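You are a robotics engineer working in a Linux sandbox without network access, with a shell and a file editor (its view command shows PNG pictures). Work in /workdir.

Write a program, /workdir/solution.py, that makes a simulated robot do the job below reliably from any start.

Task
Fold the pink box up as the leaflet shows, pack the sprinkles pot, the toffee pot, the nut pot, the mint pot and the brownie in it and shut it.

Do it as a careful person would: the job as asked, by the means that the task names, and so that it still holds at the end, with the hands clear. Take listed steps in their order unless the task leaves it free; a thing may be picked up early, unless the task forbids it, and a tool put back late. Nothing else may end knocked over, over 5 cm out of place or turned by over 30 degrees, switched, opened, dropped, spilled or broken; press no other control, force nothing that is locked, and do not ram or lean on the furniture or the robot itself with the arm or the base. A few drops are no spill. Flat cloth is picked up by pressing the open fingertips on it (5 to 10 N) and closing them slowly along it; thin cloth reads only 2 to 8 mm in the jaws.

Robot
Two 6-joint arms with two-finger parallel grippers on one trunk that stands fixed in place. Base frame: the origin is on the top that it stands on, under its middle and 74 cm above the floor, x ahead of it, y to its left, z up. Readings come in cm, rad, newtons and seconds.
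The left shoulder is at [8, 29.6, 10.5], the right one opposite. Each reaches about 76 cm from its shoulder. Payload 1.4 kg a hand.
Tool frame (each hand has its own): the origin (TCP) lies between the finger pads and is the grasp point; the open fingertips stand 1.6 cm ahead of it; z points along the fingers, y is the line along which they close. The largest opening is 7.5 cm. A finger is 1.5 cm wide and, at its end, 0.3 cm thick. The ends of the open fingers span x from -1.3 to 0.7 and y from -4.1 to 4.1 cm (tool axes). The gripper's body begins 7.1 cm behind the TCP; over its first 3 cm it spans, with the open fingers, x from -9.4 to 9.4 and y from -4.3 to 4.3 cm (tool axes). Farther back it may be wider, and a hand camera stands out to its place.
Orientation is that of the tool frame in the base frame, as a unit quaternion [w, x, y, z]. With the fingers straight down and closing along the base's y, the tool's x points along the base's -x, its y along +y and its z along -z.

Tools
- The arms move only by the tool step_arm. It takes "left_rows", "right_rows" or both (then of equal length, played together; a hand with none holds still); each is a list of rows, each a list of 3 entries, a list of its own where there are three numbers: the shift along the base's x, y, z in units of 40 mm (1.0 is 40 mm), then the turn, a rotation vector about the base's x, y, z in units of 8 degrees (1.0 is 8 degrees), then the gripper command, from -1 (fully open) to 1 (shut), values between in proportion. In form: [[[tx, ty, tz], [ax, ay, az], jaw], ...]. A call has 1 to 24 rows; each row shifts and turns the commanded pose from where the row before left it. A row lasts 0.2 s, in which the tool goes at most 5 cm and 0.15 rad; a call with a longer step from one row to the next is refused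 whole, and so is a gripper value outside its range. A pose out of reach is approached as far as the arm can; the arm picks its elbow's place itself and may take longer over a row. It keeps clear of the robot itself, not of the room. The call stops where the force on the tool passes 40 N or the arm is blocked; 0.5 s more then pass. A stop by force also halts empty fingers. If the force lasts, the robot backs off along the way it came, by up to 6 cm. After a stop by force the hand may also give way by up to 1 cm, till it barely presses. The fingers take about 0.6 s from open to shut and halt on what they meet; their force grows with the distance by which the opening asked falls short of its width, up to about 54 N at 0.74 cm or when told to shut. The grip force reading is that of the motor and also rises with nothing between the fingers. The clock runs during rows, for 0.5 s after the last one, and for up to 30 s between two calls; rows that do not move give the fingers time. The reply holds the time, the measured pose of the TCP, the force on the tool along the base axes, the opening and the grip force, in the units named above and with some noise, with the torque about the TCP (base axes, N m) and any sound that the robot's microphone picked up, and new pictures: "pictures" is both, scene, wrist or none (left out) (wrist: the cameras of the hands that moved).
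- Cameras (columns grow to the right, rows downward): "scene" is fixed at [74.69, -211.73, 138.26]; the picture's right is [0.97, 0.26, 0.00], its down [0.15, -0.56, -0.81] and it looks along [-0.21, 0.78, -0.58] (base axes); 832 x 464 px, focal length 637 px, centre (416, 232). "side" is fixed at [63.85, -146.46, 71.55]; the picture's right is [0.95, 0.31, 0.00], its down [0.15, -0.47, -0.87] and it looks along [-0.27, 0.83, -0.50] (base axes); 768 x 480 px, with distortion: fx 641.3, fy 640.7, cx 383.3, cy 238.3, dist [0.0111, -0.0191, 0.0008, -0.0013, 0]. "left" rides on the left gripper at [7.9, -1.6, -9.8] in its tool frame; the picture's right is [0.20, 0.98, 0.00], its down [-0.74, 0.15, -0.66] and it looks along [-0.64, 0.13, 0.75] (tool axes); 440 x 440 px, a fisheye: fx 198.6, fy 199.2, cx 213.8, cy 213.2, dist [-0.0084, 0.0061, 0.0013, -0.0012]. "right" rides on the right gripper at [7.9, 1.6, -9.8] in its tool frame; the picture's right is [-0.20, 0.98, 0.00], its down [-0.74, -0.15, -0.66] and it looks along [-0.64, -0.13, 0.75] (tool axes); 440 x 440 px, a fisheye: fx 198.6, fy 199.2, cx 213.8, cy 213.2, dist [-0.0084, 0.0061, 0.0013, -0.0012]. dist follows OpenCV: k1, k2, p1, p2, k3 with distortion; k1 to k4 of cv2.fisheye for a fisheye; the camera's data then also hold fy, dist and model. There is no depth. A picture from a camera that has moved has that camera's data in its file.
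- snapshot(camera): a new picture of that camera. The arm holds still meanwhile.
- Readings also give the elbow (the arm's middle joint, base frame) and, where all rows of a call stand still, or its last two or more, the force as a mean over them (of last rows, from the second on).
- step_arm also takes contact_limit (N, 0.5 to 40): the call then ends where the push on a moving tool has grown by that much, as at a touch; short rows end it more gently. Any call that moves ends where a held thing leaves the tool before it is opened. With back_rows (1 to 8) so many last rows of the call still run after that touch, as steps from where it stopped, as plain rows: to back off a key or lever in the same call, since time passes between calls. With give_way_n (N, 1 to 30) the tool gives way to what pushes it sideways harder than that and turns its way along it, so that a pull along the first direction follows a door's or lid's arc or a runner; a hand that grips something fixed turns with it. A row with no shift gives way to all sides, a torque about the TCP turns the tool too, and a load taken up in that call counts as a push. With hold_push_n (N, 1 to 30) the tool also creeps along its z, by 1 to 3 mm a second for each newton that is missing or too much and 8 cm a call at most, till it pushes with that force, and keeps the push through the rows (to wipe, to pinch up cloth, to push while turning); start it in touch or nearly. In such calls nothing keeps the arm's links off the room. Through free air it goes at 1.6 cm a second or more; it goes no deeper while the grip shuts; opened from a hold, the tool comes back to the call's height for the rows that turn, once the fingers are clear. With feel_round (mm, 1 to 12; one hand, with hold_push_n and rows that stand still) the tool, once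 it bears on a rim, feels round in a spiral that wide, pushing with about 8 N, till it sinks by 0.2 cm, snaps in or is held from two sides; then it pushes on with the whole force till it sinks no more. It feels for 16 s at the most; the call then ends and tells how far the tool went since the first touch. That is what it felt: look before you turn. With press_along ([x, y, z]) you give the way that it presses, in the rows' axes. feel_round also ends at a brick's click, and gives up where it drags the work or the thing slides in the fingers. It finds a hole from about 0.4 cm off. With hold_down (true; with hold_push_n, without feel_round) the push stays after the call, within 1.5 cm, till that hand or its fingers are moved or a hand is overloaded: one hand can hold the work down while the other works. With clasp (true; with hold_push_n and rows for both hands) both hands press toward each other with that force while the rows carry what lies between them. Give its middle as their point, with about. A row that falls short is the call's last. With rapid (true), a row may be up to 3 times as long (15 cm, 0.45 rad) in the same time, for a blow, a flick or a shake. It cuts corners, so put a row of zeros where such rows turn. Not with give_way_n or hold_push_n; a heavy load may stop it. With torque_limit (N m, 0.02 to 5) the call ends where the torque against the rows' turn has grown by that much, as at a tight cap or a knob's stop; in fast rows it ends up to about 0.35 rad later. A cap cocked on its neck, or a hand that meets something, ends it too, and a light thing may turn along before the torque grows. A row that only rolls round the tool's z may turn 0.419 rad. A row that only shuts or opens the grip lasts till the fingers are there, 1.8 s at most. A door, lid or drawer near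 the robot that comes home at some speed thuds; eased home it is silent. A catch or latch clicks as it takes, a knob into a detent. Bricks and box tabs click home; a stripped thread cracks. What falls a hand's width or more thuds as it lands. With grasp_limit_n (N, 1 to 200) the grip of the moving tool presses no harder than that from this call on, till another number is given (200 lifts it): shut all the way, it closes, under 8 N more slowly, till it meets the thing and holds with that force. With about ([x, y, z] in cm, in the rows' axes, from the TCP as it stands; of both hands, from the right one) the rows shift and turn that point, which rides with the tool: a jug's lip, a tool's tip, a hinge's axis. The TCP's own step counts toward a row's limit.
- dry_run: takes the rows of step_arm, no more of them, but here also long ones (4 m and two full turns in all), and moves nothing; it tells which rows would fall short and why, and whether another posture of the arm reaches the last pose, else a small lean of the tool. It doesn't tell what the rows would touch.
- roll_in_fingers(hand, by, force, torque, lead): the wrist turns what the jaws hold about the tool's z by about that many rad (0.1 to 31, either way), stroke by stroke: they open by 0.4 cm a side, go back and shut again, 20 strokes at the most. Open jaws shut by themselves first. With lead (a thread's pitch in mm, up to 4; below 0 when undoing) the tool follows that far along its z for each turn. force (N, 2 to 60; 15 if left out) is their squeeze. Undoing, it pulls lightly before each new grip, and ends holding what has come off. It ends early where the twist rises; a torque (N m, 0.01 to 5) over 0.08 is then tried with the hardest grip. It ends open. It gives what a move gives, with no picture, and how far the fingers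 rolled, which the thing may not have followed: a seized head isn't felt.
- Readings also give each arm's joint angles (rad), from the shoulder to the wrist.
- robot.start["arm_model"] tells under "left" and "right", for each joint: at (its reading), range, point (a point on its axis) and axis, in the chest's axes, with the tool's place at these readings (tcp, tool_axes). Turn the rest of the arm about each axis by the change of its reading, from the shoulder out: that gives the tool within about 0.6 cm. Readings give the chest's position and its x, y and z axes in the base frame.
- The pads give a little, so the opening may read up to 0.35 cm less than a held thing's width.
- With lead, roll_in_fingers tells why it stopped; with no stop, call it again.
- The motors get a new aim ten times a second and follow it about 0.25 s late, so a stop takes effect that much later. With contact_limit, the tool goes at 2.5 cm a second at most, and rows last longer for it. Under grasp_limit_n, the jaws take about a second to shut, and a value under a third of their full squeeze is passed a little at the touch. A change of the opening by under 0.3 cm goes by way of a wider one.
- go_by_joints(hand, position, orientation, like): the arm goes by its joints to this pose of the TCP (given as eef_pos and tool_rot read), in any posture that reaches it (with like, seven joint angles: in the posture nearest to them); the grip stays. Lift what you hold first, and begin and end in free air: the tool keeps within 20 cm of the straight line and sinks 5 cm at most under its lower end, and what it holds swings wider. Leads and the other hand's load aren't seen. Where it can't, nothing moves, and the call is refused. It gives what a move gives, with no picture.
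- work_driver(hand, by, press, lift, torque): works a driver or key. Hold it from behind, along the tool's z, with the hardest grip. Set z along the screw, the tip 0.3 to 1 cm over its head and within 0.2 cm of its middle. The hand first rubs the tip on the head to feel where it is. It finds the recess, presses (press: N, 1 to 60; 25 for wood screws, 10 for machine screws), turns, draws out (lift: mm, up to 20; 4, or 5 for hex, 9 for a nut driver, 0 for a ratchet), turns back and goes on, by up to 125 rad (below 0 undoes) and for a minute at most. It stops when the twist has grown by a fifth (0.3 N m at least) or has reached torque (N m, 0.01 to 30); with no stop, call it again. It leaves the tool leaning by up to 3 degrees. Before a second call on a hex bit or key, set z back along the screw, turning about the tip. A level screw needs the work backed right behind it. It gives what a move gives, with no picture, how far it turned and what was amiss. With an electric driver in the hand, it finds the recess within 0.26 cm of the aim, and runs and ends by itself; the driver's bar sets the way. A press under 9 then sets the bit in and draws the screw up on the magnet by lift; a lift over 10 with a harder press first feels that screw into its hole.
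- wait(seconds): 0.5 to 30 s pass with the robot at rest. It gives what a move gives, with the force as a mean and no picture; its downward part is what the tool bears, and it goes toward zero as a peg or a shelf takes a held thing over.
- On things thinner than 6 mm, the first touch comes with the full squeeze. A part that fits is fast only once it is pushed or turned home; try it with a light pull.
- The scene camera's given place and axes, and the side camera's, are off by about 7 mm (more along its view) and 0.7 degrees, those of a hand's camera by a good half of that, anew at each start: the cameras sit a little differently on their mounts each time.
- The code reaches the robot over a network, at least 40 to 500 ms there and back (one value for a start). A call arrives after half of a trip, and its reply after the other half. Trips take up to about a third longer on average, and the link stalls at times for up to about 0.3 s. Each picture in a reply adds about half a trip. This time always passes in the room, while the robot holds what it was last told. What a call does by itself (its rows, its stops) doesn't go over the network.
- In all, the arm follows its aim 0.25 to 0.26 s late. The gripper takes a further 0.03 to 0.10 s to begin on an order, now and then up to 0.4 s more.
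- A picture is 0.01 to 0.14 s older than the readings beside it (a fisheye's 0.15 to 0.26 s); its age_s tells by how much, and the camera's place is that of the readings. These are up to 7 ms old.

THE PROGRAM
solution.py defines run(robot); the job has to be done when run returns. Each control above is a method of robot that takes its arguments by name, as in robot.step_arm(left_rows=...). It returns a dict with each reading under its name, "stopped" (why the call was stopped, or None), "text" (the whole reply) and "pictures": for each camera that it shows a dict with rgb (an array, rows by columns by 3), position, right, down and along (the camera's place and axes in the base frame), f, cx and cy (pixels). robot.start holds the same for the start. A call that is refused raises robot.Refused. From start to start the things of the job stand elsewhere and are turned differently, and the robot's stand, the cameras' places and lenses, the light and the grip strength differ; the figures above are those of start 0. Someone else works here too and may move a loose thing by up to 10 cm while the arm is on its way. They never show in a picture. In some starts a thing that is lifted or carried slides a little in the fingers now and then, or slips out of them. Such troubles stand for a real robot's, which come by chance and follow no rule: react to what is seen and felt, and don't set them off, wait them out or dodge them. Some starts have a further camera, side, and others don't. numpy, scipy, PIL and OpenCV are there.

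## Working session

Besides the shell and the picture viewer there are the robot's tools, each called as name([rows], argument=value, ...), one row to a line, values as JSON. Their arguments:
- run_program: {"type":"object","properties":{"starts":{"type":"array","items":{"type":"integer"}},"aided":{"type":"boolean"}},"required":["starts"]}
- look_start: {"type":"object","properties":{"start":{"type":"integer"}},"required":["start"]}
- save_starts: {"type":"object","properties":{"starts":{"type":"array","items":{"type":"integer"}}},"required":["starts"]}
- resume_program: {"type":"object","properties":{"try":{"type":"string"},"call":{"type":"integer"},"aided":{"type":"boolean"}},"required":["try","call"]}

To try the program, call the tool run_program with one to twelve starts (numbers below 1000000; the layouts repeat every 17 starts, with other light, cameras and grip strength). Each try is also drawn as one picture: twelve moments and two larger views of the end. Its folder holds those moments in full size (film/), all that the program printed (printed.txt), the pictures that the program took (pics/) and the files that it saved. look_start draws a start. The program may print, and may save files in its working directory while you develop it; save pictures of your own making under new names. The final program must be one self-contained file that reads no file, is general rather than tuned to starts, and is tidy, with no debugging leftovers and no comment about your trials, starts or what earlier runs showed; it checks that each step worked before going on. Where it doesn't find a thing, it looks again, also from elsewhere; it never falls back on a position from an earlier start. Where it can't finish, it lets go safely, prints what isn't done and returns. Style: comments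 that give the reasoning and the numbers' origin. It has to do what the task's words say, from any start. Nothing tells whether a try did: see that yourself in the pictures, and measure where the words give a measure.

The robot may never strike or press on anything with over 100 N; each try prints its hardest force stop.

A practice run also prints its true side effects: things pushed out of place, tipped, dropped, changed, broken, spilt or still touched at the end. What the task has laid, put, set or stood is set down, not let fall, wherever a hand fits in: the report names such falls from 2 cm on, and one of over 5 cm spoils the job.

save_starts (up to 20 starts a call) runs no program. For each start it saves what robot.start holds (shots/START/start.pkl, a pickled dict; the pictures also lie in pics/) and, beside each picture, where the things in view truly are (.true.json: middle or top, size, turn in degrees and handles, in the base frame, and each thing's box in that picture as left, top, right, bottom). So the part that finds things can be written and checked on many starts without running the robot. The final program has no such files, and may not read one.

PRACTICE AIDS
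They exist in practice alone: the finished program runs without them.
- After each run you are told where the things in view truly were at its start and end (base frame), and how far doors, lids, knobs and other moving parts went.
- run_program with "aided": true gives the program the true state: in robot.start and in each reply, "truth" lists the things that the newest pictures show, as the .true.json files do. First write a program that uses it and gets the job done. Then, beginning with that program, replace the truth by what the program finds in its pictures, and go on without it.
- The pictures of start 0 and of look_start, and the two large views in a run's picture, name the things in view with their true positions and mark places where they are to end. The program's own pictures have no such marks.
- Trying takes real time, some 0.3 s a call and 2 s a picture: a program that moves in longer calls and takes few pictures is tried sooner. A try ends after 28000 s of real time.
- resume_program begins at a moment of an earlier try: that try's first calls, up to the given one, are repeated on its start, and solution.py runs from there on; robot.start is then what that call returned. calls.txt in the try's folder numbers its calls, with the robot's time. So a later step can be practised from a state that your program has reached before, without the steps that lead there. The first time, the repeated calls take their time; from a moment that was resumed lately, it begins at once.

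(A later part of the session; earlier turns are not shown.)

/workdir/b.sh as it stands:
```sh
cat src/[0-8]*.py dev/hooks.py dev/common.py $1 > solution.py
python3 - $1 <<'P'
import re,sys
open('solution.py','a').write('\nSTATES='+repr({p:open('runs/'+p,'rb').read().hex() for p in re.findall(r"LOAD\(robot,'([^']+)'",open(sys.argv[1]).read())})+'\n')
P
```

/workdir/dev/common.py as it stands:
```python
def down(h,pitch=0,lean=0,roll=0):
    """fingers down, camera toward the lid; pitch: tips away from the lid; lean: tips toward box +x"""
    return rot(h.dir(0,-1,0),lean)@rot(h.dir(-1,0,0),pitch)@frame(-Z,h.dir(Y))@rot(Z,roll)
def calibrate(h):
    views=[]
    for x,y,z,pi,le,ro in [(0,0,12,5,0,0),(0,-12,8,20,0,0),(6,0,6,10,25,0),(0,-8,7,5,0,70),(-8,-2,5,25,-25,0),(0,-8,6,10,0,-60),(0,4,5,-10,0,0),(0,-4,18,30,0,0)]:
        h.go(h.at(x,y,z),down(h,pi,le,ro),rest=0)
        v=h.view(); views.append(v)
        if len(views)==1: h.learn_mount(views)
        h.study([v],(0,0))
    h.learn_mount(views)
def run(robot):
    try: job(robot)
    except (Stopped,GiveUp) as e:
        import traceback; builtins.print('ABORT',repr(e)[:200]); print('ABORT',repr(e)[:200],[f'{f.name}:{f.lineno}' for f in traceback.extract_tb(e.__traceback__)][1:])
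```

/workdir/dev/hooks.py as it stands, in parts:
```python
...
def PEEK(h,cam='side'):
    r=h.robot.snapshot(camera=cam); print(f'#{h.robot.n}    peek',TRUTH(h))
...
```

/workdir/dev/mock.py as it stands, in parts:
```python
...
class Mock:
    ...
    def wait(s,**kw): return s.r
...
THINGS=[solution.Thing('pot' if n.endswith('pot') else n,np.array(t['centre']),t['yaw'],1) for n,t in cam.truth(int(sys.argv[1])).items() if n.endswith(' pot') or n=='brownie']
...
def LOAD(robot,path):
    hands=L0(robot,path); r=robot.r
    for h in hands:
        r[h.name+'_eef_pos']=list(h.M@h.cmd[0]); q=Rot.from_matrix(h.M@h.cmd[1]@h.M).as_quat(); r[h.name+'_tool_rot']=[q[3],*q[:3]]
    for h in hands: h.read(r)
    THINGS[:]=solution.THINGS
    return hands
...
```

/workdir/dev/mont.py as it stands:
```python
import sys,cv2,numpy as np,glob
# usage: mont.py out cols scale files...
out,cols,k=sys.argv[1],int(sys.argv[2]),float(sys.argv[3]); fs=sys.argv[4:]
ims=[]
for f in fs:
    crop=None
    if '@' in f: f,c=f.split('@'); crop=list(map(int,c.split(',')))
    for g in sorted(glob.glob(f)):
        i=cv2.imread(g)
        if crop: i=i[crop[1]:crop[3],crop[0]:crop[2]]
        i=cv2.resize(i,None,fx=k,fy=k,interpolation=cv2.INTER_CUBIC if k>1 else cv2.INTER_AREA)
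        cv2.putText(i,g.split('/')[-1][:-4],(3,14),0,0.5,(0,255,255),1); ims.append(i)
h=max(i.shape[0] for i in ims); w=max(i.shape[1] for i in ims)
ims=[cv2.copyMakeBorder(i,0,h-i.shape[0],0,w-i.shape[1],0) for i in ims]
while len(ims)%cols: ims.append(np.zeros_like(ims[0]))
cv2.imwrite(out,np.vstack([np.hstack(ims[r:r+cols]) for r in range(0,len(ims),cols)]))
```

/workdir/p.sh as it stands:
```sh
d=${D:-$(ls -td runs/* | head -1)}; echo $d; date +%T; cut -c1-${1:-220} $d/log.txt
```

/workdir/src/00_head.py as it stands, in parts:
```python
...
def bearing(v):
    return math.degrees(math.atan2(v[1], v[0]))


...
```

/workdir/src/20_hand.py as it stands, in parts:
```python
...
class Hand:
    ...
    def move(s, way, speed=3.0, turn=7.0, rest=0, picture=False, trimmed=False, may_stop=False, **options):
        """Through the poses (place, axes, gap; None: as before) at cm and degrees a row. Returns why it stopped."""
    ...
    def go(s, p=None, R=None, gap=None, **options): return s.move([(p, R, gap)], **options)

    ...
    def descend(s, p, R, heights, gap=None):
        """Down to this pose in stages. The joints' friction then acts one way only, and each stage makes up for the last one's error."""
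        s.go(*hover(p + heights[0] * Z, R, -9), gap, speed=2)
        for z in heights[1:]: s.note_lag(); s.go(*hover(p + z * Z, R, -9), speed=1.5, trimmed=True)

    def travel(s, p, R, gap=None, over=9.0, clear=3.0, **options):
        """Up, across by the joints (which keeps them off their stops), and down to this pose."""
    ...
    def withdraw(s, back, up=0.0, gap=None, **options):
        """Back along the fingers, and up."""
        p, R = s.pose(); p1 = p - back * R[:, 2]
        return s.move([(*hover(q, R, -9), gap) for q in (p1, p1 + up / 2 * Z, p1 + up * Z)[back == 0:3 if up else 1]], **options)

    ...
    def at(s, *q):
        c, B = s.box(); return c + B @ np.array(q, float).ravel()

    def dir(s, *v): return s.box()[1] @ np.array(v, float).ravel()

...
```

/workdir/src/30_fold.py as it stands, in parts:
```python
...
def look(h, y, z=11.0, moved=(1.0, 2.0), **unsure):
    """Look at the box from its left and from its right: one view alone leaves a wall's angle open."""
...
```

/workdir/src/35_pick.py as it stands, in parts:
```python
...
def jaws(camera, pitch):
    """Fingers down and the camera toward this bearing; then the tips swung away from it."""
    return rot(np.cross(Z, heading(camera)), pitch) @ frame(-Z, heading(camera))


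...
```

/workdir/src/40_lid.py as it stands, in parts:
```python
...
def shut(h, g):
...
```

```bash
cd /workdir && sh p.sh 190 | grep -v "glance\|call_helper\|tips" | sed 's/earBL=90 earBR=95 //; s/front=89 inner=90 //; s/sideL=89 sideR=90 //' | tail -30
```

```text
#772l shut:1397       t=1601 box[-3.07  4.7  13.68] err[0.08 0.01 0.5 ] r[-0.7 -0.5 -0.8] F[-1.  6. -0.] o=0.0/0.00 g=42.1  
#773l shut:1397       t=1602 box[-2.92  3.34 13.28] err[ 0.22 -0.09  1.01] r[-1.7 -0.5 -0.2] F[-1.  5.  1.] o=0.0/0.00 g=42.0  
#774    peek BOX[31.5,-35.8,0.2] 33 tilt0 back=90 earBR=94 flap=85 front=90 inner=90 lid=44 top=89 wingL=90 wingR=93
#775l shut:1399       t=1604 box[-2.89  2.52 11.16] err[ 0.4  -0.22  1.19] r[-2.7 -0.4  0.3] F[0. 5. 1.] o=0.0/0.00 g=42.1  
#776    peek BOX[31.4,-35.7,0.2] 33 tilt0 earBR=94 flap=85 front=90 inner=90 lid=57 sideR=90 top=89 wingL=90 wingR=93
#777l shut:1399       t=1606 box[-2.94  2.03 10.36] err[ 0.52 -0.38  1.2 ] r[-2.8 -0.6  0.5] F[-0.  6.  2.] o=0.0/0.00 g=42.4  
#778    peek BOX[31.4,-35.7,0.2] 32 tilt0 back=90 earBR=94 flap=87 lid=62 sideR=90 top=89 wingR=93
#779l shut:1399       t=1608 box[-3.02  1.75  9.83] err[ 0.57 -0.4   1.35] r[-2.7 -0.8  0.6] F[-0.  5.  1.] o=0.0/0.00 g=42.5  
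#780    peek BOX[31.4,-35.7,0.2] 32 tilt0 back=90 earBR=94 flap=91 lid=65 sideR=90 top=89 wingR=93
#781l shut:1399       t=1609 box[-3.07  1.35  9.12] err[ 0.55 -0.47  1.51] r[-2.8 -0.9  0.6] F[-0.  8.  3.] o=0.0/0.00 g=42.2  
#782    peek BOX[31.5,-35.7,0.2] 32 tilt0 back=90 earBR=94 flap=95 lid=69 sideR=90 top=89 wingR=93
#783l shut:1399       t=1611 box[-2.98  0.96  8.43] err[ 0.63 -0.65  1.7 ] r[-3.5 -1.   0.6] F[-0.  7.  3.] o=0.0/0.00 g=42.2  
#784    peek BOX[31.6,-35.8,0.2] 31 tilt0 back=90 earBR=94 flap=102 lid=74 sideR=90 top=89 wingR=93
#785l shut:1399       t=1613 box[-3.15  1.07  7.68] err[ 0.53 -0.62  1.63] r[-3.2 -1.   0.5] F[0. 1. 3.] o=0.0/0.00 g=41.9  
#786    peek BOX[31.5,-35.6,0.2] 31 tilt0 back=89 earBR=94 flap=104 lid=81 sideR=90 top=89 wingR=93
#787r shut:1400       t=1615 box[ -2.19 -11.79  11.42] err[ 0.2  -0.39 -0.79] r[ 0.1  0.9 -0.4] F[-0. -1. -2.] o=1.49/1.50 g=0.0  
#788    peek BOX[31.5,-35.6,0.2] 31 tilt0 back=88 earBR=94 flap=93 lid=84 sideR=90 top=89 wingR=93
#789l shut:1402       t=1616 box[-3.13  1.12  6.94] err[ 0.46 -0.47  1.46] r[-2.2 -0.8  0.3] F[-1.  3.  3.] o=0.0/0.00 g=42.0  
#790    peek BOX[31.5,-35.6,0.2] 31 tilt0 back=90 earBR=94 flap=95 lid=83 sideR=90 top=89 wingR=93
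#791l shut:1402       t=1618 box[-3.11  0.64  6.93] err[ 0.41 -0.75  1.77] r[-3.3 -1.1  0. ] F[ 0. -0.  6.] o=0.0/0.00 g=42.2  
#792    peek BOX[31.5,-35.6,0.2] 31 tilt0 back=90 earBR=94 flap=95 lid=83 sideR=90 top=89 wingR=93
#793l shut:1402       t=1620 box[-2.94  0.38  6.87] err[ 0.53 -1.3   2.51] r[-5.8 -1.7 -0.1] F[-1.  1.  4.] o=0.0/0.00 g=41.8  
#794    peek BOX[31.5,-35.6,0.2] 31 tilt0 back=90 earBR=94 flap=95 lid=83 sideR=90 top=89 wingR=93
#795l shut:1403       t=1624 box[-2.8   0.43  8.18] err[ 0.14  0.03 -0.16] r[-0.  -0.1  0. ] F[ 0. -5.  1.] o=0.0/0.00 g=42.9  
#796    peek BOX[31.5,-35.6,0.2] 31 tilt0 back=87 earBR=94 flap=93 lid=81 sideR=90 top=89 wingR=93
#797l shut:1403       t=1626 box[-2.78  0.2  11.7 ] err[ 0.16 -0.19 -0.15] r[-0.7 -0.1  0.2] F[-1. -0. -1.] o=0.0/0.00 g=42.4  
#798    peek BOX[31.6,-35.7,0.2] 31 tilt0 earBR=91 flap=86 lid=68 sideR=90 top=89 wingL=90 wingR=93
#799l shut:1405       t=1631 box[-12.2   43.88  18.03] err[ 0.04 -0.19  0.1 ] r[-0.6 -0.1 -1.1] F[ 0. -1.  1.] o=7.48/7.50 g=0.0  
#801    peek BOX[31.6,-35.7,0.2] 31 tilt0 earBL=88 flap=85 lid=50 top=89 wingL=90
#802    peek BOX[31.6,-35.7,0.2] 31 tilt0 earBL=88 flap=85 lid=50 top=89 wingL=90
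```

```bash
cd /workdir && sh p.sh 190 | grep -v "tips" | head -20
```

```text
runs/072_start26
04:42:38
#713r job:1562        t=1504 box[ 0.25  1.73 11.47] err[ 0.24 -0.26 -0.53] r[-0.2 -0.  -0.6] F[-2.  1. -0.] o=7.47/7.50 g=0.0  
#716r job:1562        t=1514 box[-0.01  1.63 11.39] err[-0.02 -0.37 -0.61] r[0.  0.1 0.5] F[2. 0. 0.] o=7.47/7.50 g=0.1  
#717    fit r 21/35+141/223 29/33+118/213 box[ 31.5 -36.1] 32.4  | T: BOX[31.1,-35.5,0.2] 34 tilt0 back=16 earBL=90 earBR=95 earFR=90 front=89 inner=90 sideL=89 sideR=90 top=89
#718r job:1564        t=1518 box[ 4.15 -6.07  7.74] err[ 0.02 -0.11 -0.16] r[ 0.7  0.7 -0.9] F[-1.  0.  1.] o=6.38/6.40 g=0.1  
#719r job:1564        t=1519 box[ 4.2  -6.23  6.68] err[ 0.07 -0.28 -0.22] r[ 0.4  0.6 -0.5] F[0. 1. 0.] o=6.38/6.40 g=0.0  
#720r job:1564        t=1520 box[ 3.99 -5.88  4.8 ] err[-0.08 -0.2  -0.32] r[ 0.8  1.  -0.4] F[ 1. -1.  3.] o=6.38/6.40 g=0.1  
#721r job:1564        t=1521 box[ 3.75 -4.83  3.52] err[-0.46  0.93  0.3 ] r[ 3.5  1.  -0.2] F[ 0.  2. 14.] o=6.38/6.40 g=0.1  
#722r job:1564        t=1524 box[ 3.88 -5.04  3.18] err[-0.34  0.72 -0.04] r[ 3.1  0.9 -0.2] F[-1.  3.  8.] o=4.42/0.00 g=13.8  
#723r job:1565        t=1526 box[ 4.04 -4.6   3.09] err[ 0.23 -1.04 -0.23] r[-1.3 -0.1  0.3] F[-0. -4. 11.] o=4.42/0.00 g=13.1  
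#724r job:1565        t=1527 box[ 4.04 -4.13  2.89] err[ 0.22 -0.57 -0.43] r[-0.3 -0.   0.3] F[-1. -0.  1.] o=5.78/5.80 g=0.0  
#725r job:1565        t=1528 box[ 4.56 -5.05  8.26] err[ 0.51 -0.91 -0.63] r[-0.8 -0.5 -0.4] F[ 0. -0. -1.] o=5.78/5.80 g=0.1  
#726r call_helper:1031 t=1531 box[-2.74 -0.55 17.52] err[ 0.03 -0.21 -0.43] r[ 0.7  0.5 -0.7] F[ 0. -0.  1.] o=7.5/7.50 g=0.1  
#727r call_helper:1031 t=1534 box[-14.98  -5.83  17.46] err[ 0.07 -0.22 -0.5 ] r[ 0.8  0.3 -0.6] F[ 0.  1. -2.] o=7.5/7.50 g=0.0  
#728l call_helper:1031 t=1535 box[-30.41  51.39  17.9 ] err[ 0.1   0.1  -0.04] r[0. 0. 0.] F[ 1.  1. -1.] o=7.5/7.50 g=0.0  
#729l call_helper:1031 t=1538 box[-9.01 45.35 17.93] err[ 0.3   0.07 -0.01] r[-0.1 -0.5 -0.5] F[-1.  1. -1.] o=7.5/7.50 g=0.1  
#731l call_helper:1035 t=1543 box[-4.27 19.63 14.19] err[ 0.23 -0.26  0.21] r[-0.8 -0.4 -0.4] F[-1.  5. -2.] o=7.5/7.50 g=0.0  
#733l call_helper:1035 t=1546 box[-3.32 14.3  10.53] err[0.06 0.31 0.05] r[ 0.8 -0.1 -0.6] F[ 0. -4.  2.] o=7.5/7.50 g=0.1  
#734    fit l 29/32+100/161 35/44+129/216 31/34+88/144 box[31.3 35.5] 146.0  | T: BOX[31.6,-35.9,0.2] 34 tilt0 back=16 earBL=90 earBR=95 flap=85 lid=-2 sideL=89 sideR=90 wingL=90 wingR=93
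```

View /workdir/runs/072_start26/film.png

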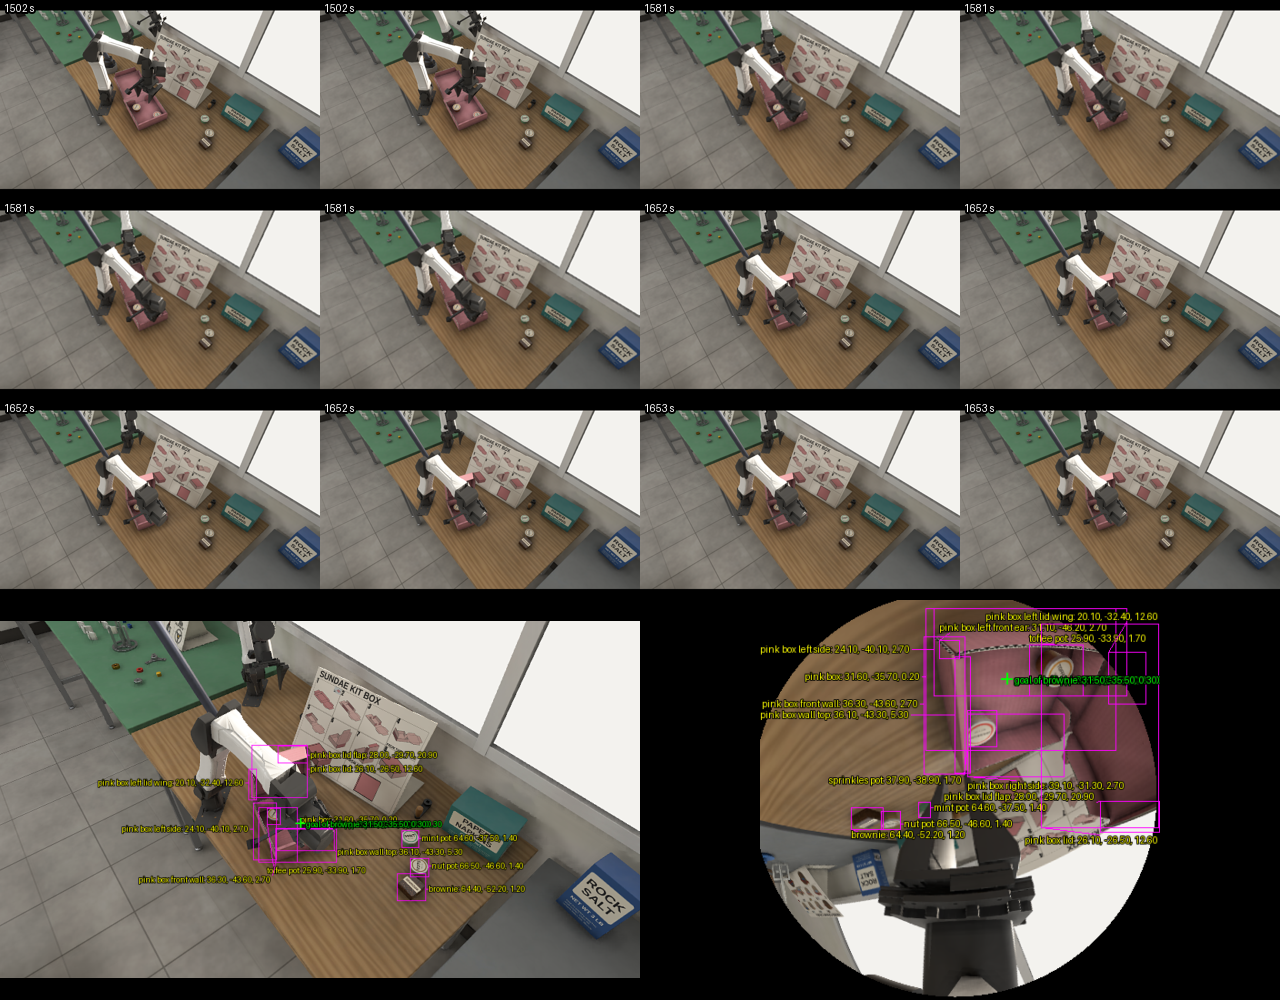

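```bash
cd /workdir && cat > dev/e6.py <<'E'
def job(robot):
    h,g=LOAD(robot,'070_start26/state_e.pkl'); THINGS[:]=[]
    look(h,2,12,moved=(1,2))
    R=jaws(bearing(h.dir(Y)),24); p=h.at(4.0,-5.3,2.9)
    h.travel(p+5*Z,R,6.4); h.descend(p,R,(4,2,0)); h.go(None,None,0,rest=2,grasp_limit_n=12,trimmed=True)
    h.move([(p+1.2*Z,R,0),(p+h.dir(-0.4,3,1.2),R,0),(p+h.dir(-0.4,3,0),R,0)],speed=1,trimmed=True); h.go(None,None,5.8,grasp_limit_n=200,trimmed=True); h.withdraw(0,6)
    shut(h,g); h.robot.wait(seconds=20); PEEK(h); PEEK(h,'scene')
E
sh b.sh dev/e6.py && python3 dev/mock.py 9
```

```text
   !! other arm 2.8 row 2 of 3 left shut:1399
   !! other arm 2.7 row 1 of 2 left shut:1399
   !! other arm 2.8 row 0 of 2 left shut:1399
   !! other arm 2.9 row 0 of 2 left shut:1399
mock done
```

resume_program(try="070_start26", call=712, aided=true)

```text
start 26: the program ran to its end; ended at 1650 s after 89 calls; force stops 0; side effects: none; picture: runs/073_start26/film.png
truly, at the start (base frame, cm): pink box middle [27.6, -28.6, 0.2], turned 55.0 degrees; sprinkles pot middle [55.1, -45.6, 1.4], turned -38.0 degrees; pink box inside top [27.5, -28.5, 0.3], turned 55.0 degrees; toffee pot middle [20.1, 0.4, 1.4], turned -152.0 degrees; nut pot middle [35.6, -57.5, 1.4], turned 55.0 degrees; mint pot middle [42.3, -67.2, 1.4], turned -33.0 degrees; brownie middle [63.3, -55.0, 1.2], turned 154.0 degrees; black shaft seal middle [28.3, 15.6, 0.7], turned -43.0 degrees; pink box left side middle [21.1, -37.8, 0.2], turned to 0.0 degrees (shut 90.0, open 0.0); pink box left front ear middle [30.8, -44.5, 0.2], turned to -0.0 degrees (shut 90.0, open 0.0); pink box left back ear middle [11.6, -31.0, 0.2], turned to 0.0 degrees (shut 90.0, open 0.0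); pink box front wall middle [37.2, -35.3, 0.2], turned to -0.0 degrees (shut 90.0, open 0.0); pink box wall top middle [39.6, -37.0, 0.2], turned to -0.0 degrees (shut 90.0, open 0.0); pink box inner wall middle [41.9, -38.6, 0.2], turned to 0.0 degrees (shut 90.0, open 0.0); pink box back wall middle [18.0, -21.8, 0.2], turned to -0.0 degrees (shut 90.0, open 0.0); pink box left lid wing middle [2.7, -23.6, 0.2], turned to 0.0 degrees (shut 90.0, open 0.0)
truly, at the end (base frame, cm): pink box middle [31.1, -35.7, 0.2], turned 31.0 degrees; sprinkles pot middle [35.9, -36.4, 1.7], turned -56.0 degrees; pink box inside top [31.1, -35.5, 0.3], turned 31.0 degrees; toffee pot middle [25.4, -33.9, 1.7], turned 74.0 degrees; nut pot middle [66.5, -46.6, 1.4], turned 81.0 degrees; mint pot middle [64.6, -37.5, 1.4], turned 12.0 degrees; brownie middle [64.4, -52.2, 1.2], turned 133.0 degrees; pink box wall top middle [35.7, -43.3, 5.3], turned to 87.8 degrees (shut 90.0, open 0.0); pink box lid flap middle [35.2, -42.6, 3.9], turned to 89.2 degrees (shut 90.0, open 0.0); pink box front wall middle [35.8, -43.6, 2.7], turned to 89.4 degrees (shut 90.0, open 0.0); pink box inner wall middle [35.5, -43.0, 2.8], turned to 91.4 degrees (shut 90.0, open 0.0); pink box left front ear middle [30.7, -46.2, 2.7], turned to 89.6 degrees (shut 90.0, open 0.0); pink box lid middle [30.8, -35.1, 5.6], turned to 90.0 degrees (shut 90.0, open 0.0); pink box left lid wing middle [23.9, -39.6, 3.7], turned to 90.2 degrees (shut 90.0, open 0.0); pink box left side middle [23.7, -40.1, 2.7], turned to 89.2 degrees (shut 90.0, open 0.0); pink box right lid wing middle [37.9, -31.3, 3.7], turned to 93.0 degrees (shut 90.0, open 0.0)
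truly, parts that move: pink box left side turns from 90 (shut) to 0 (open) degrees: 0 at the start, 0 to 89.2 on the way, 89.2 at the end; pink box left front ear turns from 90 (shut) to 0 (open) degrees: -0 at the start, -0 to 89.6 on the way, 89.6 at the end; pink box left back ear turns from 90 (shut) to 0 (open) degrees: 0 at the start, 0 to 90.1 on the way, 90.1 at the end; pink box front wall turns from 90 (shut) to 0 (open) degrees: -0 at the start, -0 to 90.1 on the way, 89.4 at the end; pink box wall top turns from 90 (shut) to 0 (open) degrees: -0 at the start, -0 to 89.4 on the way, 87.8 at the end; pink box inner wall turns from 90 (shut) to 0 (open) degrees: 0 at the start, 0 to 91.5 on the way, 91.4 at the end; pink box back wall turns from 90 (shut) to 0 (open) degrees: -0 at the start, -0 to 90.5 on the way, 87.4 at the end; pink box left lid wing turns from 90 (shut) to 0 (open) degrees: 0 at the start, 0 to 90.3 on the way, 90.2 at the end
```

```bash
cd /workdir && sh p.sh 230 | grep -v "glance\|call_helper\|tips" | sed 's/earBL=90 earBR=95 //; s/front=89 inner=90 //; s/sideL=89 sideR=90 //' | tail -18
```

```text
#783    peek BOX[31.2,-35.9,0.2] 31 tilt0 back=90 earBR=94 flap=102 front=89 inner=91 lid=75 sideR=90 top=88 wingR=93
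#784l shut:1399       t=1612 box[-3.07  1.24  7.36] err[ 0.55 -0.62  1.39] r[-2.9 -0.8  0.1] F[1. 6. 2.] o=0.01/0.00 g=42.0  
#785    peek BOX[31.2,-35.7,0.2] 31 tilt0 back=88 earBR=94 flap=101 front=89 inner=91 lid=86 sideR=90 top=88 wingR=93
#786r shut:1400       t=1614 box[ -2.36 -11.71  11.47] err[ 0.12 -0.45 -0.75] r[ 0.   0.8 -0.6] F[-1. -0. -1.] o=1.49/1.50 g=0.1  
#787    peek BOX[31.1,-35.7,0.2] 31 tilt0 back=88 earBR=93 flap=91 front=89 inner=91 lid=88 sideR=90 top=88 wingR=93
#788l shut:1402       t=1616 box[-3.24  1.51  6.33] err[ 0.36 -0.06  0.6 ] r[-0.5 -0.6 -0.1] F[ 0. -1.  3.] o=0.01/0.00 g=42.2  
#789    peek BOX[31.1,-35.7,0.2] 31 tilt0 back=90 earBR=93 flap=90 front=89 inner=91 lid=90 sideR=90 top=88 wingR=93
#790l shut:1402       t=1618 box[-3.14  1.1   6.31] err[0.28 0.11 0.28] r[ 0.3 -0.5 -0.3] F[1. 3. 0.] o=0.01/0.00 g=42.3  
#791    peek BOX[31.1,-35.7,0.2] 31 tilt0 back=89 earBR=93 flap=90 front=89 inner=91 lid=90 sideR=90 top=88 wingR=93
#792l shut:1402       t=1619 box[-3.03  0.86  6.21] err[0.3  0.05 0.36] r[ 0.  -0.4 -0.1] F[ 1. -1.  1.] o=0.01/0.00 g=42.7  
#793    peek BOX[31.1,-35.7,0.2] 31 tilt0 back=89 earBR=93 flap=89 front=89 inner=91 lid=91 sideR=90 top=88 wingR=93
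#794l shut:1403       t=1622 box[-2.79  0.83  7.32] err[ 0.25 -0.04 -0.36] r[-0.2 -0.1  0. ] F[-0. -0. -1.] o=0.01/0.00 g=42.4  
#795    peek BOX[31.1,-35.7,0.2] 31 tilt0 back=87 earBR=90 flap=89 front=89 inner=91 lid=90 sideR=90 top=88 wingR=93
#796l shut:1403       t=1624 box[-2.8   0.76 10.88] err[ 0.23 -0.11 -0.3 ] r[-0.4 -0.1  0.1] F[ 1. -1. -1.] o=0.01/0.00 g=42.3  
#797    peek BOX[31.1,-35.7,0.2] 31 tilt0 back=87 earBR=90 flap=89 front=89 inner=91 lid=90 sideR=90 top=88 wingR=93
#798l shut:1405       t=1628 box[-12.06  43.6   18.03] err[ 0.03 -0.2   0.09] r[-0.6  0.  -1.2] F[ 0. -2.  1.] o=7.46/7.50 g=0.0  
#800    peek BOX[31.1,-35.7,0.2] 31 tilt0 flap=89 front=89 inner=91 lid=90 top=88 wingL=90 wingR=93
#801    peek BOX[31.1,-35.7,0.2] 31 tilt0 flap=89 front=89 inner=91 lid=90 top=88 wingL=90 wingR=93
```

```bash
cd /workdir && grep -c click runs/073_start26/log.txt; grep -o "\['.*" runs/073_start26/log.txt | sort | uniq -c | head; ls runs/073_start26/pics | tail -4; python3 dev/mont.py /tmp/m.png 2 2.4 "$(ls runs/073_start26/pics/*side.png | tail -1)@250,150,510,330" "$(ls runs/073_start26/pics/*scene.png | tail -1)@300,130,560,310"
```

```text
0
872_side.json
872_side.png
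873_scene.json
873_scene.png
```

View /tmp/m.png

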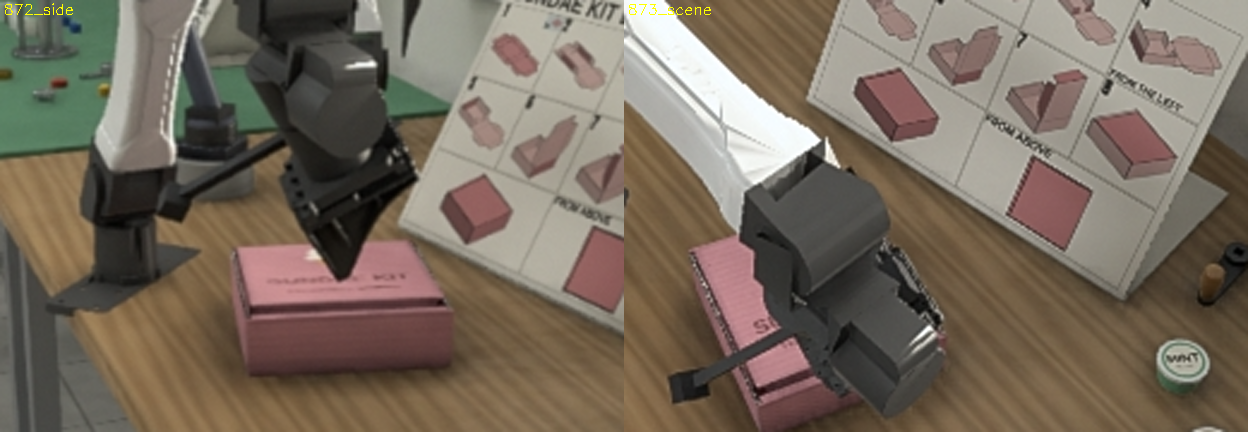

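```bash
cd /workdir
cp -r src src_0500; cat src/10_vision.py
```

```text
# ---------------------------------------------------------------- cameras
class Camera:
    """A picture with its lens; R (columns: right, down, along) and p place it."""
    def __init__(s, pic):
        s.rgb = pic['rgb']; s.pic = pic
        s.p = np.array(pic['position'], float)
        u, _, vt = np.linalg.svd(np.stack([pic['right'], pic['down'], pic['along']], 1).astype(float))
        s.R = u @ vt
        s.f = np.array([pic['f'], pic.get('fy', pic['f'])]); s.c = np.array([pic['cx'], pic['cy']])
        s.model = pic.get('model'); s.k = pic.get('dist')
    def lens(s, Q):
        x, y, z = Q[..., 0], Q[..., 1], Q[..., 2]
        if s.model == 'fisheye':
            r = np.hypot(x, y) + 1e-9; t = np.arctan2(r, z); k = s.k; t2 = np.minimum(t * t, 2.0)
            g = t * (1 + t2 * (k[0] + t2 * (k[1] + t2 * (k[2] + t2 * k[3])))) / r
            a, b = x * g, y * g
        else:
            z = np.maximum(z, 1e-3); a, b = x / z, y / z
            if s.model == 'radial':
                k1, k2, p1, p2, k3 = s.k; r2 = np.minimum(a * a + b * b, 1.5); g = 1 + r2 * (k1 + r2 * (k2 + r2 * k3))
                a, b = a * g + 2 * p1 * a * b + p2 * (r2 + 2 * a * a), b * g + p1 * (r2 + 2 * b * b) + 2 * p2 * a * b
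        return np.stack([a, b], -1) * s.f + s.c
    def project(s, P): return s.lens((np.asarray(P, float) - s.p) @ s.R)
    def local_rays(s, uv):
        want = (np.asarray(uv, float) - s.c) / s.f; ab = want.copy()
        for _ in range(6):
            if s.model == 'fisheye':
                t = np.linalg.norm(ab, axis=-1, keepdims=True) + 1e-9
                Q = np.concatenate([ab / t * np.sin(t), np.cos(t)], -1)
            else:
                Q = np.concatenate([ab, np.ones_like(ab[..., :1])], -1)
            ab += want - (s.lens(Q) - s.c) / s.f
        return Q / np.linalg.norm(Q, axis=-1, keepdims=True)
    def rays(s, uv): return s.local_rays(uv) @ s.R.T
    def on_plane(s, uv, z):
        d = s.rays(uv); return s.p + d * ((z - s.p[2]) / d[..., 2:3])
def sample(img, uv):
    uv = np.asarray(uv, np.float32); sh = uv.shape[:-1]; uv = uv.reshape(-1, 2)
    n = len(uv); pad = -n % 256
    m = np.vstack([uv, np.zeros((pad, 2), np.float32)]).reshape(-1, 256, 2)
    out = cv2.remap(img, m[..., 0], m[..., 1], cv2.INTER_LINEAR, borderMode=cv2.BORDER_REPLICATE)
    return out.reshape(n + pad, -1)[:n].reshape(sh + img.shape[2:])
# ---------------------------------------------------------------- the blank
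# Box frame: origin on the table under the middle of the base, +y toward the lid, z up.
CARD = 0.3
def make_panels():
    """name -> (parent, point on the crease, direction from the crease to the free edge, outline)."""
    def both(half): return half + [(-x, y) for x, y in half[::-1]]
    P = {'base': (None, None, None, both([(8.65, -9.15), (8.65, 9.15)])),
         'front': ('base', (0, -9.15), (0, -1), both([(8.65, -14.27), (8.65, -9.15)])),
         'top': ('front', (0, -14.27), (0, -1), both([(8.3, -14.94), (8.35, -14.27)])),
         'inner': ('top', (0, -14.94), (0, -1), both([(3.05, -19.8), (3.1, -20.1), (6.3, -20.1), (6.35, -19.8), (8.05, -19.8), (8.3, -14.94)])),
         'back': ('base', (0, 9.15), (0, 1), both([(8.65, 9.15), (8.65, 14.28)])),
         'lid': ('back', (0, 14.28), (0, 1), both([(8.25, 14.28), (8.25, 31.6)])),
         'flap': ('lid', (0, 31.6), (0, 1), both([(7.75, 31.6), (7.0, 35.8)]))}
    for s, n in ((-1, 'L'), (1, 'R')):
        def m(points): return [(s * x, y) for x, y in points]
        P['side' + n] = ('base', (s * 8.65, 0), (s, 0), m([(8.65, -8.8), (13.8, -8.8), (13.8, 8.8), (8.65, 8.8)]))
        for e, w in ((-1, 'earF'), (1, 'earB')):
            P[w + n] = ('side' + n, (0, e * 8.8), (0, e), m([(9.05, e * 8.8), (13.6, e * 8.8), (13.6, e * 12.75), (12.65, e * 14.72), (9.05, e * 14.72)]))
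        P['wing' + n] = ('lid', (s * 8.25, 0), (s, 0), m([(8.25, 14.85), (9.0, 15.0), (10.0, 15.65), (10.8, 16.5), (11.8, 18.0), (12.6, 19.6), (12.6, 29.3), (8.25, 31.0)]))
    return P
PANELS = make_panels()
NAMES = list(PANELS)
CREASES = NAMES[1:]
SLOTS = [[(s * 2.92, -8.73), (s * 6.53, -8.73), (s * 6.53, -8.28), (s * 2.92, -8.28)] for s in (-1, 1)]
GRID, CORNER = 20, np.array([-15.0, -21.0])
def make_map():
    ids = np.full((58 * GRID, 30 * GRID), -1, np.int16)
    for i, poly in [(i, PANELS[n][3]) for i, n in enumerate(NAMES)] + [(-1, q) for q in SLOTS]:
        cv2.fillPoly(ids, [np.round((np.array(poly) - CORNER) * GRID).astype(np.int32)], i)
    return ids
ID_MAP = make_map()
def panel_at(xy):
    ij = np.round(np.clip((np.asarray(xy) - CORNER) * GRID, 0, np.array(ID_MAP.shape[::-1]) - 1)).astype(int)
    return ID_MAP[ij[..., 1], ij[..., 0]]
def make_edges(step=0.45):
    """Points along every outline: panel, place, outward normal, kind (0 cut, 1 crease, 2 slit)."""
    out = []
    for i, poly, hole in [(i, PANELS[n][3], False) for i, n in enumerate(NAMES)] + [(0, q, True) for q in SLOTS]:
        poly = np.array(poly, float); nxt = np.roll(poly, -1, 0)
        turn = np.sign(np.sum(poly[:, 0] * nxt[:, 1] - poly[:, 1] * nxt[:, 0])) * (-1 if hole else 1)
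        for a, b in zip(poly, nxt):
            L = np.linalg.norm(b - a)
            if L < 0.4: continue
            n = turn * np.array([b[1] - a[1], a[0] - b[0]]) / L; k = max(1, int(L / step))
            for t in (np.arange(k) + 0.5) / k:
                q = a + (b - a) * t; j = panel_at(q + 0.1 * n)
                if j >= 0:
                    if PANELS[NAMES[j]][0] == NAMES[i] and 'top' not in (NAMES[i], NAMES[j]): out.append([i, *q, *n, 1])
                else: out.append([i, *q, *n, 0])
    out = np.array(out)
    return out[:, 0].astype(int), out[:, 1:3], out[:, 3:5], out[:, 5].astype(int)
E_PANEL, E_XY, E_NORMAL, E_KIND = make_edges()
FACE_XY = np.mgrid[-14:15:1.0, -20:36:1.0].reshape(2, -1).T + 0.01
FACE_XY = FACE_XY[panel_at(FACE_XY) >= 0]
def card_points(angles, names=NAMES):
    """Points along the card's edges and all over its faces, in the box frame."""
    Rs, ts = placements(angles); k = np.r_[E_PANEL, panel_at(FACE_XY)]
    P = np.einsum('nij,nj->ni', Rs[k], np.column_stack([np.vstack([E_XY, FACE_XY]), np.full(len(k), CARD / 2)])) + ts[k]
    return P[np.isin(k, [NAMES.index(n) for n in names])]
def axis_of(name):
    _, at, out, _ = PANELS[name]
    return np.array([*at, CARD / 2]), np.array([out[1], -out[0], 0.0])
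def placements(angles):
    """Rotation and shift of each panel (flat place -> box frame) for these crease angles in degrees."""
    Rs, ts = [np.eye(3)], [np.zeros(3)]
    for name in NAMES[1:]:
        k = NAMES.index(PANELS[name][0]); at, ax = axis_of(name); H = rot(ax, angles.get(name, 0.0))
        Rs.append(Rs[k] @ H); ts.append(Rs[k] @ (at - H @ at) + ts[k])
    return np.array(Rs), np.array(ts)
def first_hit(Rs, ts, eye, d):
    """Distance along the rays d to the nearest card face, and its panel (-1: none)."""
    o = np.einsum('kji,kj->ki', Rs, eye - ts); dl = np.einsum('kji,nj->kni', Rs, d)
    dz = np.where(np.abs(dl[..., 2]) < 1e-6, 1e-6, dl[..., 2]); best = np.full(dz.shape, np.inf)
    for face in (0.0, CARD / 2, CARD):
        t = (face - o[:, 2:3]) / dz
        hit = (t > 0) & (panel_at(o[:, None, :2] + t[..., None] * dl[..., :2]) == np.arange(len(Rs))[:, None])
        best = np.where(hit, np.minimum(best, t), best)
    t = best.min(0)
    return t, np.where(np.isfinite(t), best.argmin(0), -1)
def descendants(name):
    out = [name]
    for n in NAMES:
        if PANELS[n][0] in out: out.append(n)
    return [NAMES.index(n) for n in out]
class View(Camera):
    def __init__(s, pic):
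        super().__init__(pic)
        im = s.rgb.astype(np.float32); h, w = im.shape[:2]
        s.light = cv2.GaussianBlur(im.mean(2), (0, 0), 0.7)
        s.pink = cv2.GaussianBlur(im[..., 0] + im[..., 2] - 2 * im[..., 1], (0, 0), 0.8)
        # Colour ratios do not change with the light's strength.
        r, g, b = np.moveaxis(np.log(cv2.GaussianBlur(im, (0, 0), 1.2) + 6), 2, 0)
        s.rose, s.yellow = r + b - 2 * g, r + g - 2 * b
        s.open = np.zeros((h, w), np.uint8)
        if s.model == 'fisheye': cv2.circle(s.open, tuple(np.round(s.c).astype(int)), 214, 1, -1)
        else: s.open[:] = 1
        s.open[:2] = s.open[-2:] = 0; s.open[:, :2] = s.open[:, -2:] = 0
        s.open = s.open.astype(np.float32)
    def block(s, polygons):
        for poly in polygons: cv2.fillPoly(s.open, [np.round(poly).astype(np.int32)], 0)
def edge_points(view, R, p, angles):
    """The model's edges as the camera (R, p in the box frame) would see them."""
    Rs, ts = placements(angles); Rk, tk = Rs[E_PANEL], ts[E_PANEL]
    eye = np.einsum('nji,nj->ni', Rk, p - tk); above = eye[:, 2] > CARD / 2
    # Where a cut along the flutes shows, the pink ends at the far face of the card; a cut across them is not pink.
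    facing = (np.sum((eye[:, :2] - E_XY) * E_NORMAL, 1) > 0) & (E_KIND == 0) & (np.abs(E_NORMAL[:, 0]) < 0.7)
    flat = np.column_stack([E_XY, np.where(above ^ facing, CARD, 0.0)])
    P = np.einsum('nij,nj->ni', Rk, flat) + tk
    along = np.einsum('nij,nj->ni', Rk[:, :, :2], E_NORMAL[:, ::-1] * [-1, 1])
    mid = np.einsum('nij,nj->ni', Rk, np.column_stack([E_XY - 0.3 * E_NORMAL, np.full(len(P), CARD / 2)])) + tk
    uv = view.lens((P - p) @ R); tang = view.lens((P + 0.1 * along - p) @ R) - uv
    size = np.linalg.norm(tang, axis=1) + 1e-9
    n = tang[:, ::-1] * [-1, 1] / size[:, None]
    n *= np.where(np.sum(n * (view.lens((mid - p) @ R) - uv), 1) > 0, -1, 1)[:, None]
    dist = np.linalg.norm(P - p, axis=1)
    seen = (sample(view.open, uv) > 0.99) & (((P - p) @ R)[:, 2] > 0.2 * dist) & (size > 0.12)
    k = np.flatnonzero(seen)
    near, who = first_hit(Rs, ts, p, view.local_rays(uv[k] - 1.0 * n[k]) @ R.T)
    far, behind = first_hit(Rs, ts, p, view.local_rays(uv[k] + 1.5 * n[k]) @ R.T)
    ok = (who == E_PANEL[k]) & ((E_KIND[k] == 1) | (far > dist[k] + 0.2))
    k, behind = k[ok], behind[ok]
    return dict(k=k, P=P[k], uv=uv[k], n=n[k], behind=behind, Rs=Rs, ts=ts, dist=dist[k])
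def search(view, e, reach, fine):
    """Offset along each normal to the best edge in the picture, and its weight."""
    step = 0.5 if reach < 6 else 1.0; s = np.arange(-reach - 3, reach + 3 + 1e-6, step); m = int(round(3 / step))
    uv = e['uv'][:, None] + s[None, :, None] * e['n'][:, None]
    pink, light, free = sample(view.pink, uv), sample(view.light, uv), sample(view.open, uv)
    def at(a, d): d = int(round(d / step)); return a[:, m + d:a.shape[1] - m + d]
    free = np.minimum(at(free, -2), at(free, 2)) > 0.99
    inside = at(light, -2) + 8
    kind = E_KIND[e['k']]; cut = (kind == 0) & (e['behind'] < 0)
    score = np.zeros_like(inside)
    score[cut] = ((at(pink, -1) - at(pink, 1)) / np.maximum(at(pink, -3), 15) * (at(pink, -2) / inside > 0.18) * (at(pink, 3) < 0.7 * at(pink, -3)))[cut] / 0.5
    if fine:
        both = (at(pink, -2) / inside > 0.18) & (at(pink, 2) / (at(light, 2) + 8) > 0.18)
        crease = kind == 1; over = (kind == 0) & ~cut
        score[crease] = ((at(light, -3) + at(light, 3) - 2 * at(light, 0)) / inside * both)[crease] / 0.12
        score[over] = (np.abs(at(light, -1) - at(light, 1)) / inside * both)[over] / 0.08
    score *= free; off = s[m:len(s) - m]
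    i = np.argmax(np.minimum(score, 1.5) * (1 - 0.3 * (off / reach) ** 2) + 0.01 * score, 1); row = np.arange(len(i))
    i = np.clip(i, 1, len(off) - 2)
    for _ in range(3): i = np.clip(i + (score[row, i + 1] > score[row, i]) - (score[row, i - 1] > score[row, i]), 1, len(off) - 2)
    a, b, c = score[row, i - 1], score[row, i], score[row, i + 1]
    good = (b > 0.4) & (b >= a) & (b >= c)
    return off[i] + step * 0.5 * (a - c) / np.minimum(a - 2 * b + c, -1e-6) * good, np.where(good, np.minimum(b, 1), 0) * np.where(cut, 1, 0.6)
def fit_card(view, R, p, cov, angles, reaches):
    """Camera pose in the box frame and crease angles that lay the model on the picture; cov is their spread beforehand."""
    angles = dict(angles); names = CREASES; x = np.zeros(6 + len(names)); prior = np.linalg.inv(cov)
    for reach in reaches:
        e = edge_points(view, R, p, angles)
        if len(e['k']) < 8: return None
        d, w = search(view, e, reach, reach < 6)
        Q = (e['P'] - p) @ R
        G = np.stack([np.sum((view.lens(Q + 0.01 * a) - e['uv']) * e['n'], 1) / 0.01 for a in np.eye(3)], 1) @ R.T
        cols = [np.cross(G, e['P'] - p), -G]
        for n in names:
            k = NAMES.index(n); at, ax = axis_of(n)
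            move = np.cross(e['Rs'][k] @ ax, e['P'] - e['Rs'][k] @ at - e['ts'][k])
            cols.append((np.sum(G * move, 1) * np.isin(E_PANEL[e['k']], descendants(n)))[:, None])
        J = np.hstack(cols); dx = np.zeros(len(x)); noise = max(reach / 8, 0.5)
        for wide in (6, 3, 2, 1.5, 1.2, 1.2):
            W = w / (1 + ((d - J @ dx) / (noise * wide)) ** 2) ** 2 / (2 * noise) ** 2
            A = J.T @ (J * W[:, None]) + prior
            dx = np.linalg.solve(A, J.T @ (W * d) - prior @ x)
        x += dx; R = exp(dx[:3]) @ R; p = p + dx[3:6]
        for n, a in zip(names, dx[6:]): angles[n] = angles.get(n, 0.0) + math.degrees(a)
    res = d - J @ dx; hit = (w > 0) & (np.abs(res) < 1.2)
    # An outline against the table nearly always shows; a crease or an edge against other card often does not.
    plain = (E_KIND[e['k']] == 0) & (e['behind'] < 0)
    score = np.where(plain, np.where(hit, 1.0, -1.0), np.where(hit, 0.6, -0.25)).sum()
    return dict(R=R, p=p, angles=angles, e=e, res=res, hit=hit, plain=plain, score=score, cov=np.linalg.inv(A), x=x)
def hand_outline(opening, view, tool_R, tool_p, grow=0.45):
    """Picture polygons that the hand itself covers."""
    out = []
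    def px(P): return view.project(np.array(P, float) @ tool_R.T + tool_p)
    for s in (-1, 1):
        h = opening / 2; pts = []
        for z, x0, x1, t in ((1.6 + grow, -1.3, 0.7, 0.3), (-1, -2.8, 1.0, 1.2), (-4, -5, 1.4, 2.2), (-7, -6, 1.8, 3.2)):
            pts += [(x, s * y, z) for x in (x0 - grow, x1 + grow) for y in (h - grow, h + t + grow)]
        out.append(cv2.convexHull(px(pts).astype(np.float32))[:, 0])
    out.append(np.array([(110, 285), (335, 275), (335, 350), (300, 440), (170, 440), (110, 345)]) - [214, 213] + view.c)
    return out
APEX = np.array([0.6, 0.15, 1.6])
def find_apex(view, guess):
    """The topmost point of the dark finger near this pixel, or None if the ground behind it is dark too."""
    k = 4; us, vs = np.meshgrid(np.arange(-22, 22, 1 / k), np.arange(-18, 26, 1 / k))
    patch = sample(view.light, np.stack([us, vs], -1) + guess)
    dark = np.percentile(patch[-10 * k:], 12); bright = np.percentile(patch[:8 * k], 40)
    if bright < 1.7 * dark + 10: return None
    n, label, stats, _ = cv2.connectedComponentsWithStats((patch < 0.6 * dark + 0.4 * bright).astype(np.uint8))
    if n < 2: return None
    rows, cols = np.nonzero(label == 1 + np.argmax(stats[1:, 4]))
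    top = rows < rows.min() + 2 * k
    if rows.min() == 0 or np.ptp(cols[top]) > 7 * k or np.ptp(cols[rows < rows.min() + 8 * k]) > 13 * k: return None
    return guess + [us[0, 0] + cols[top].mean() / k, vs[0, 0] + rows.min() / k]
```

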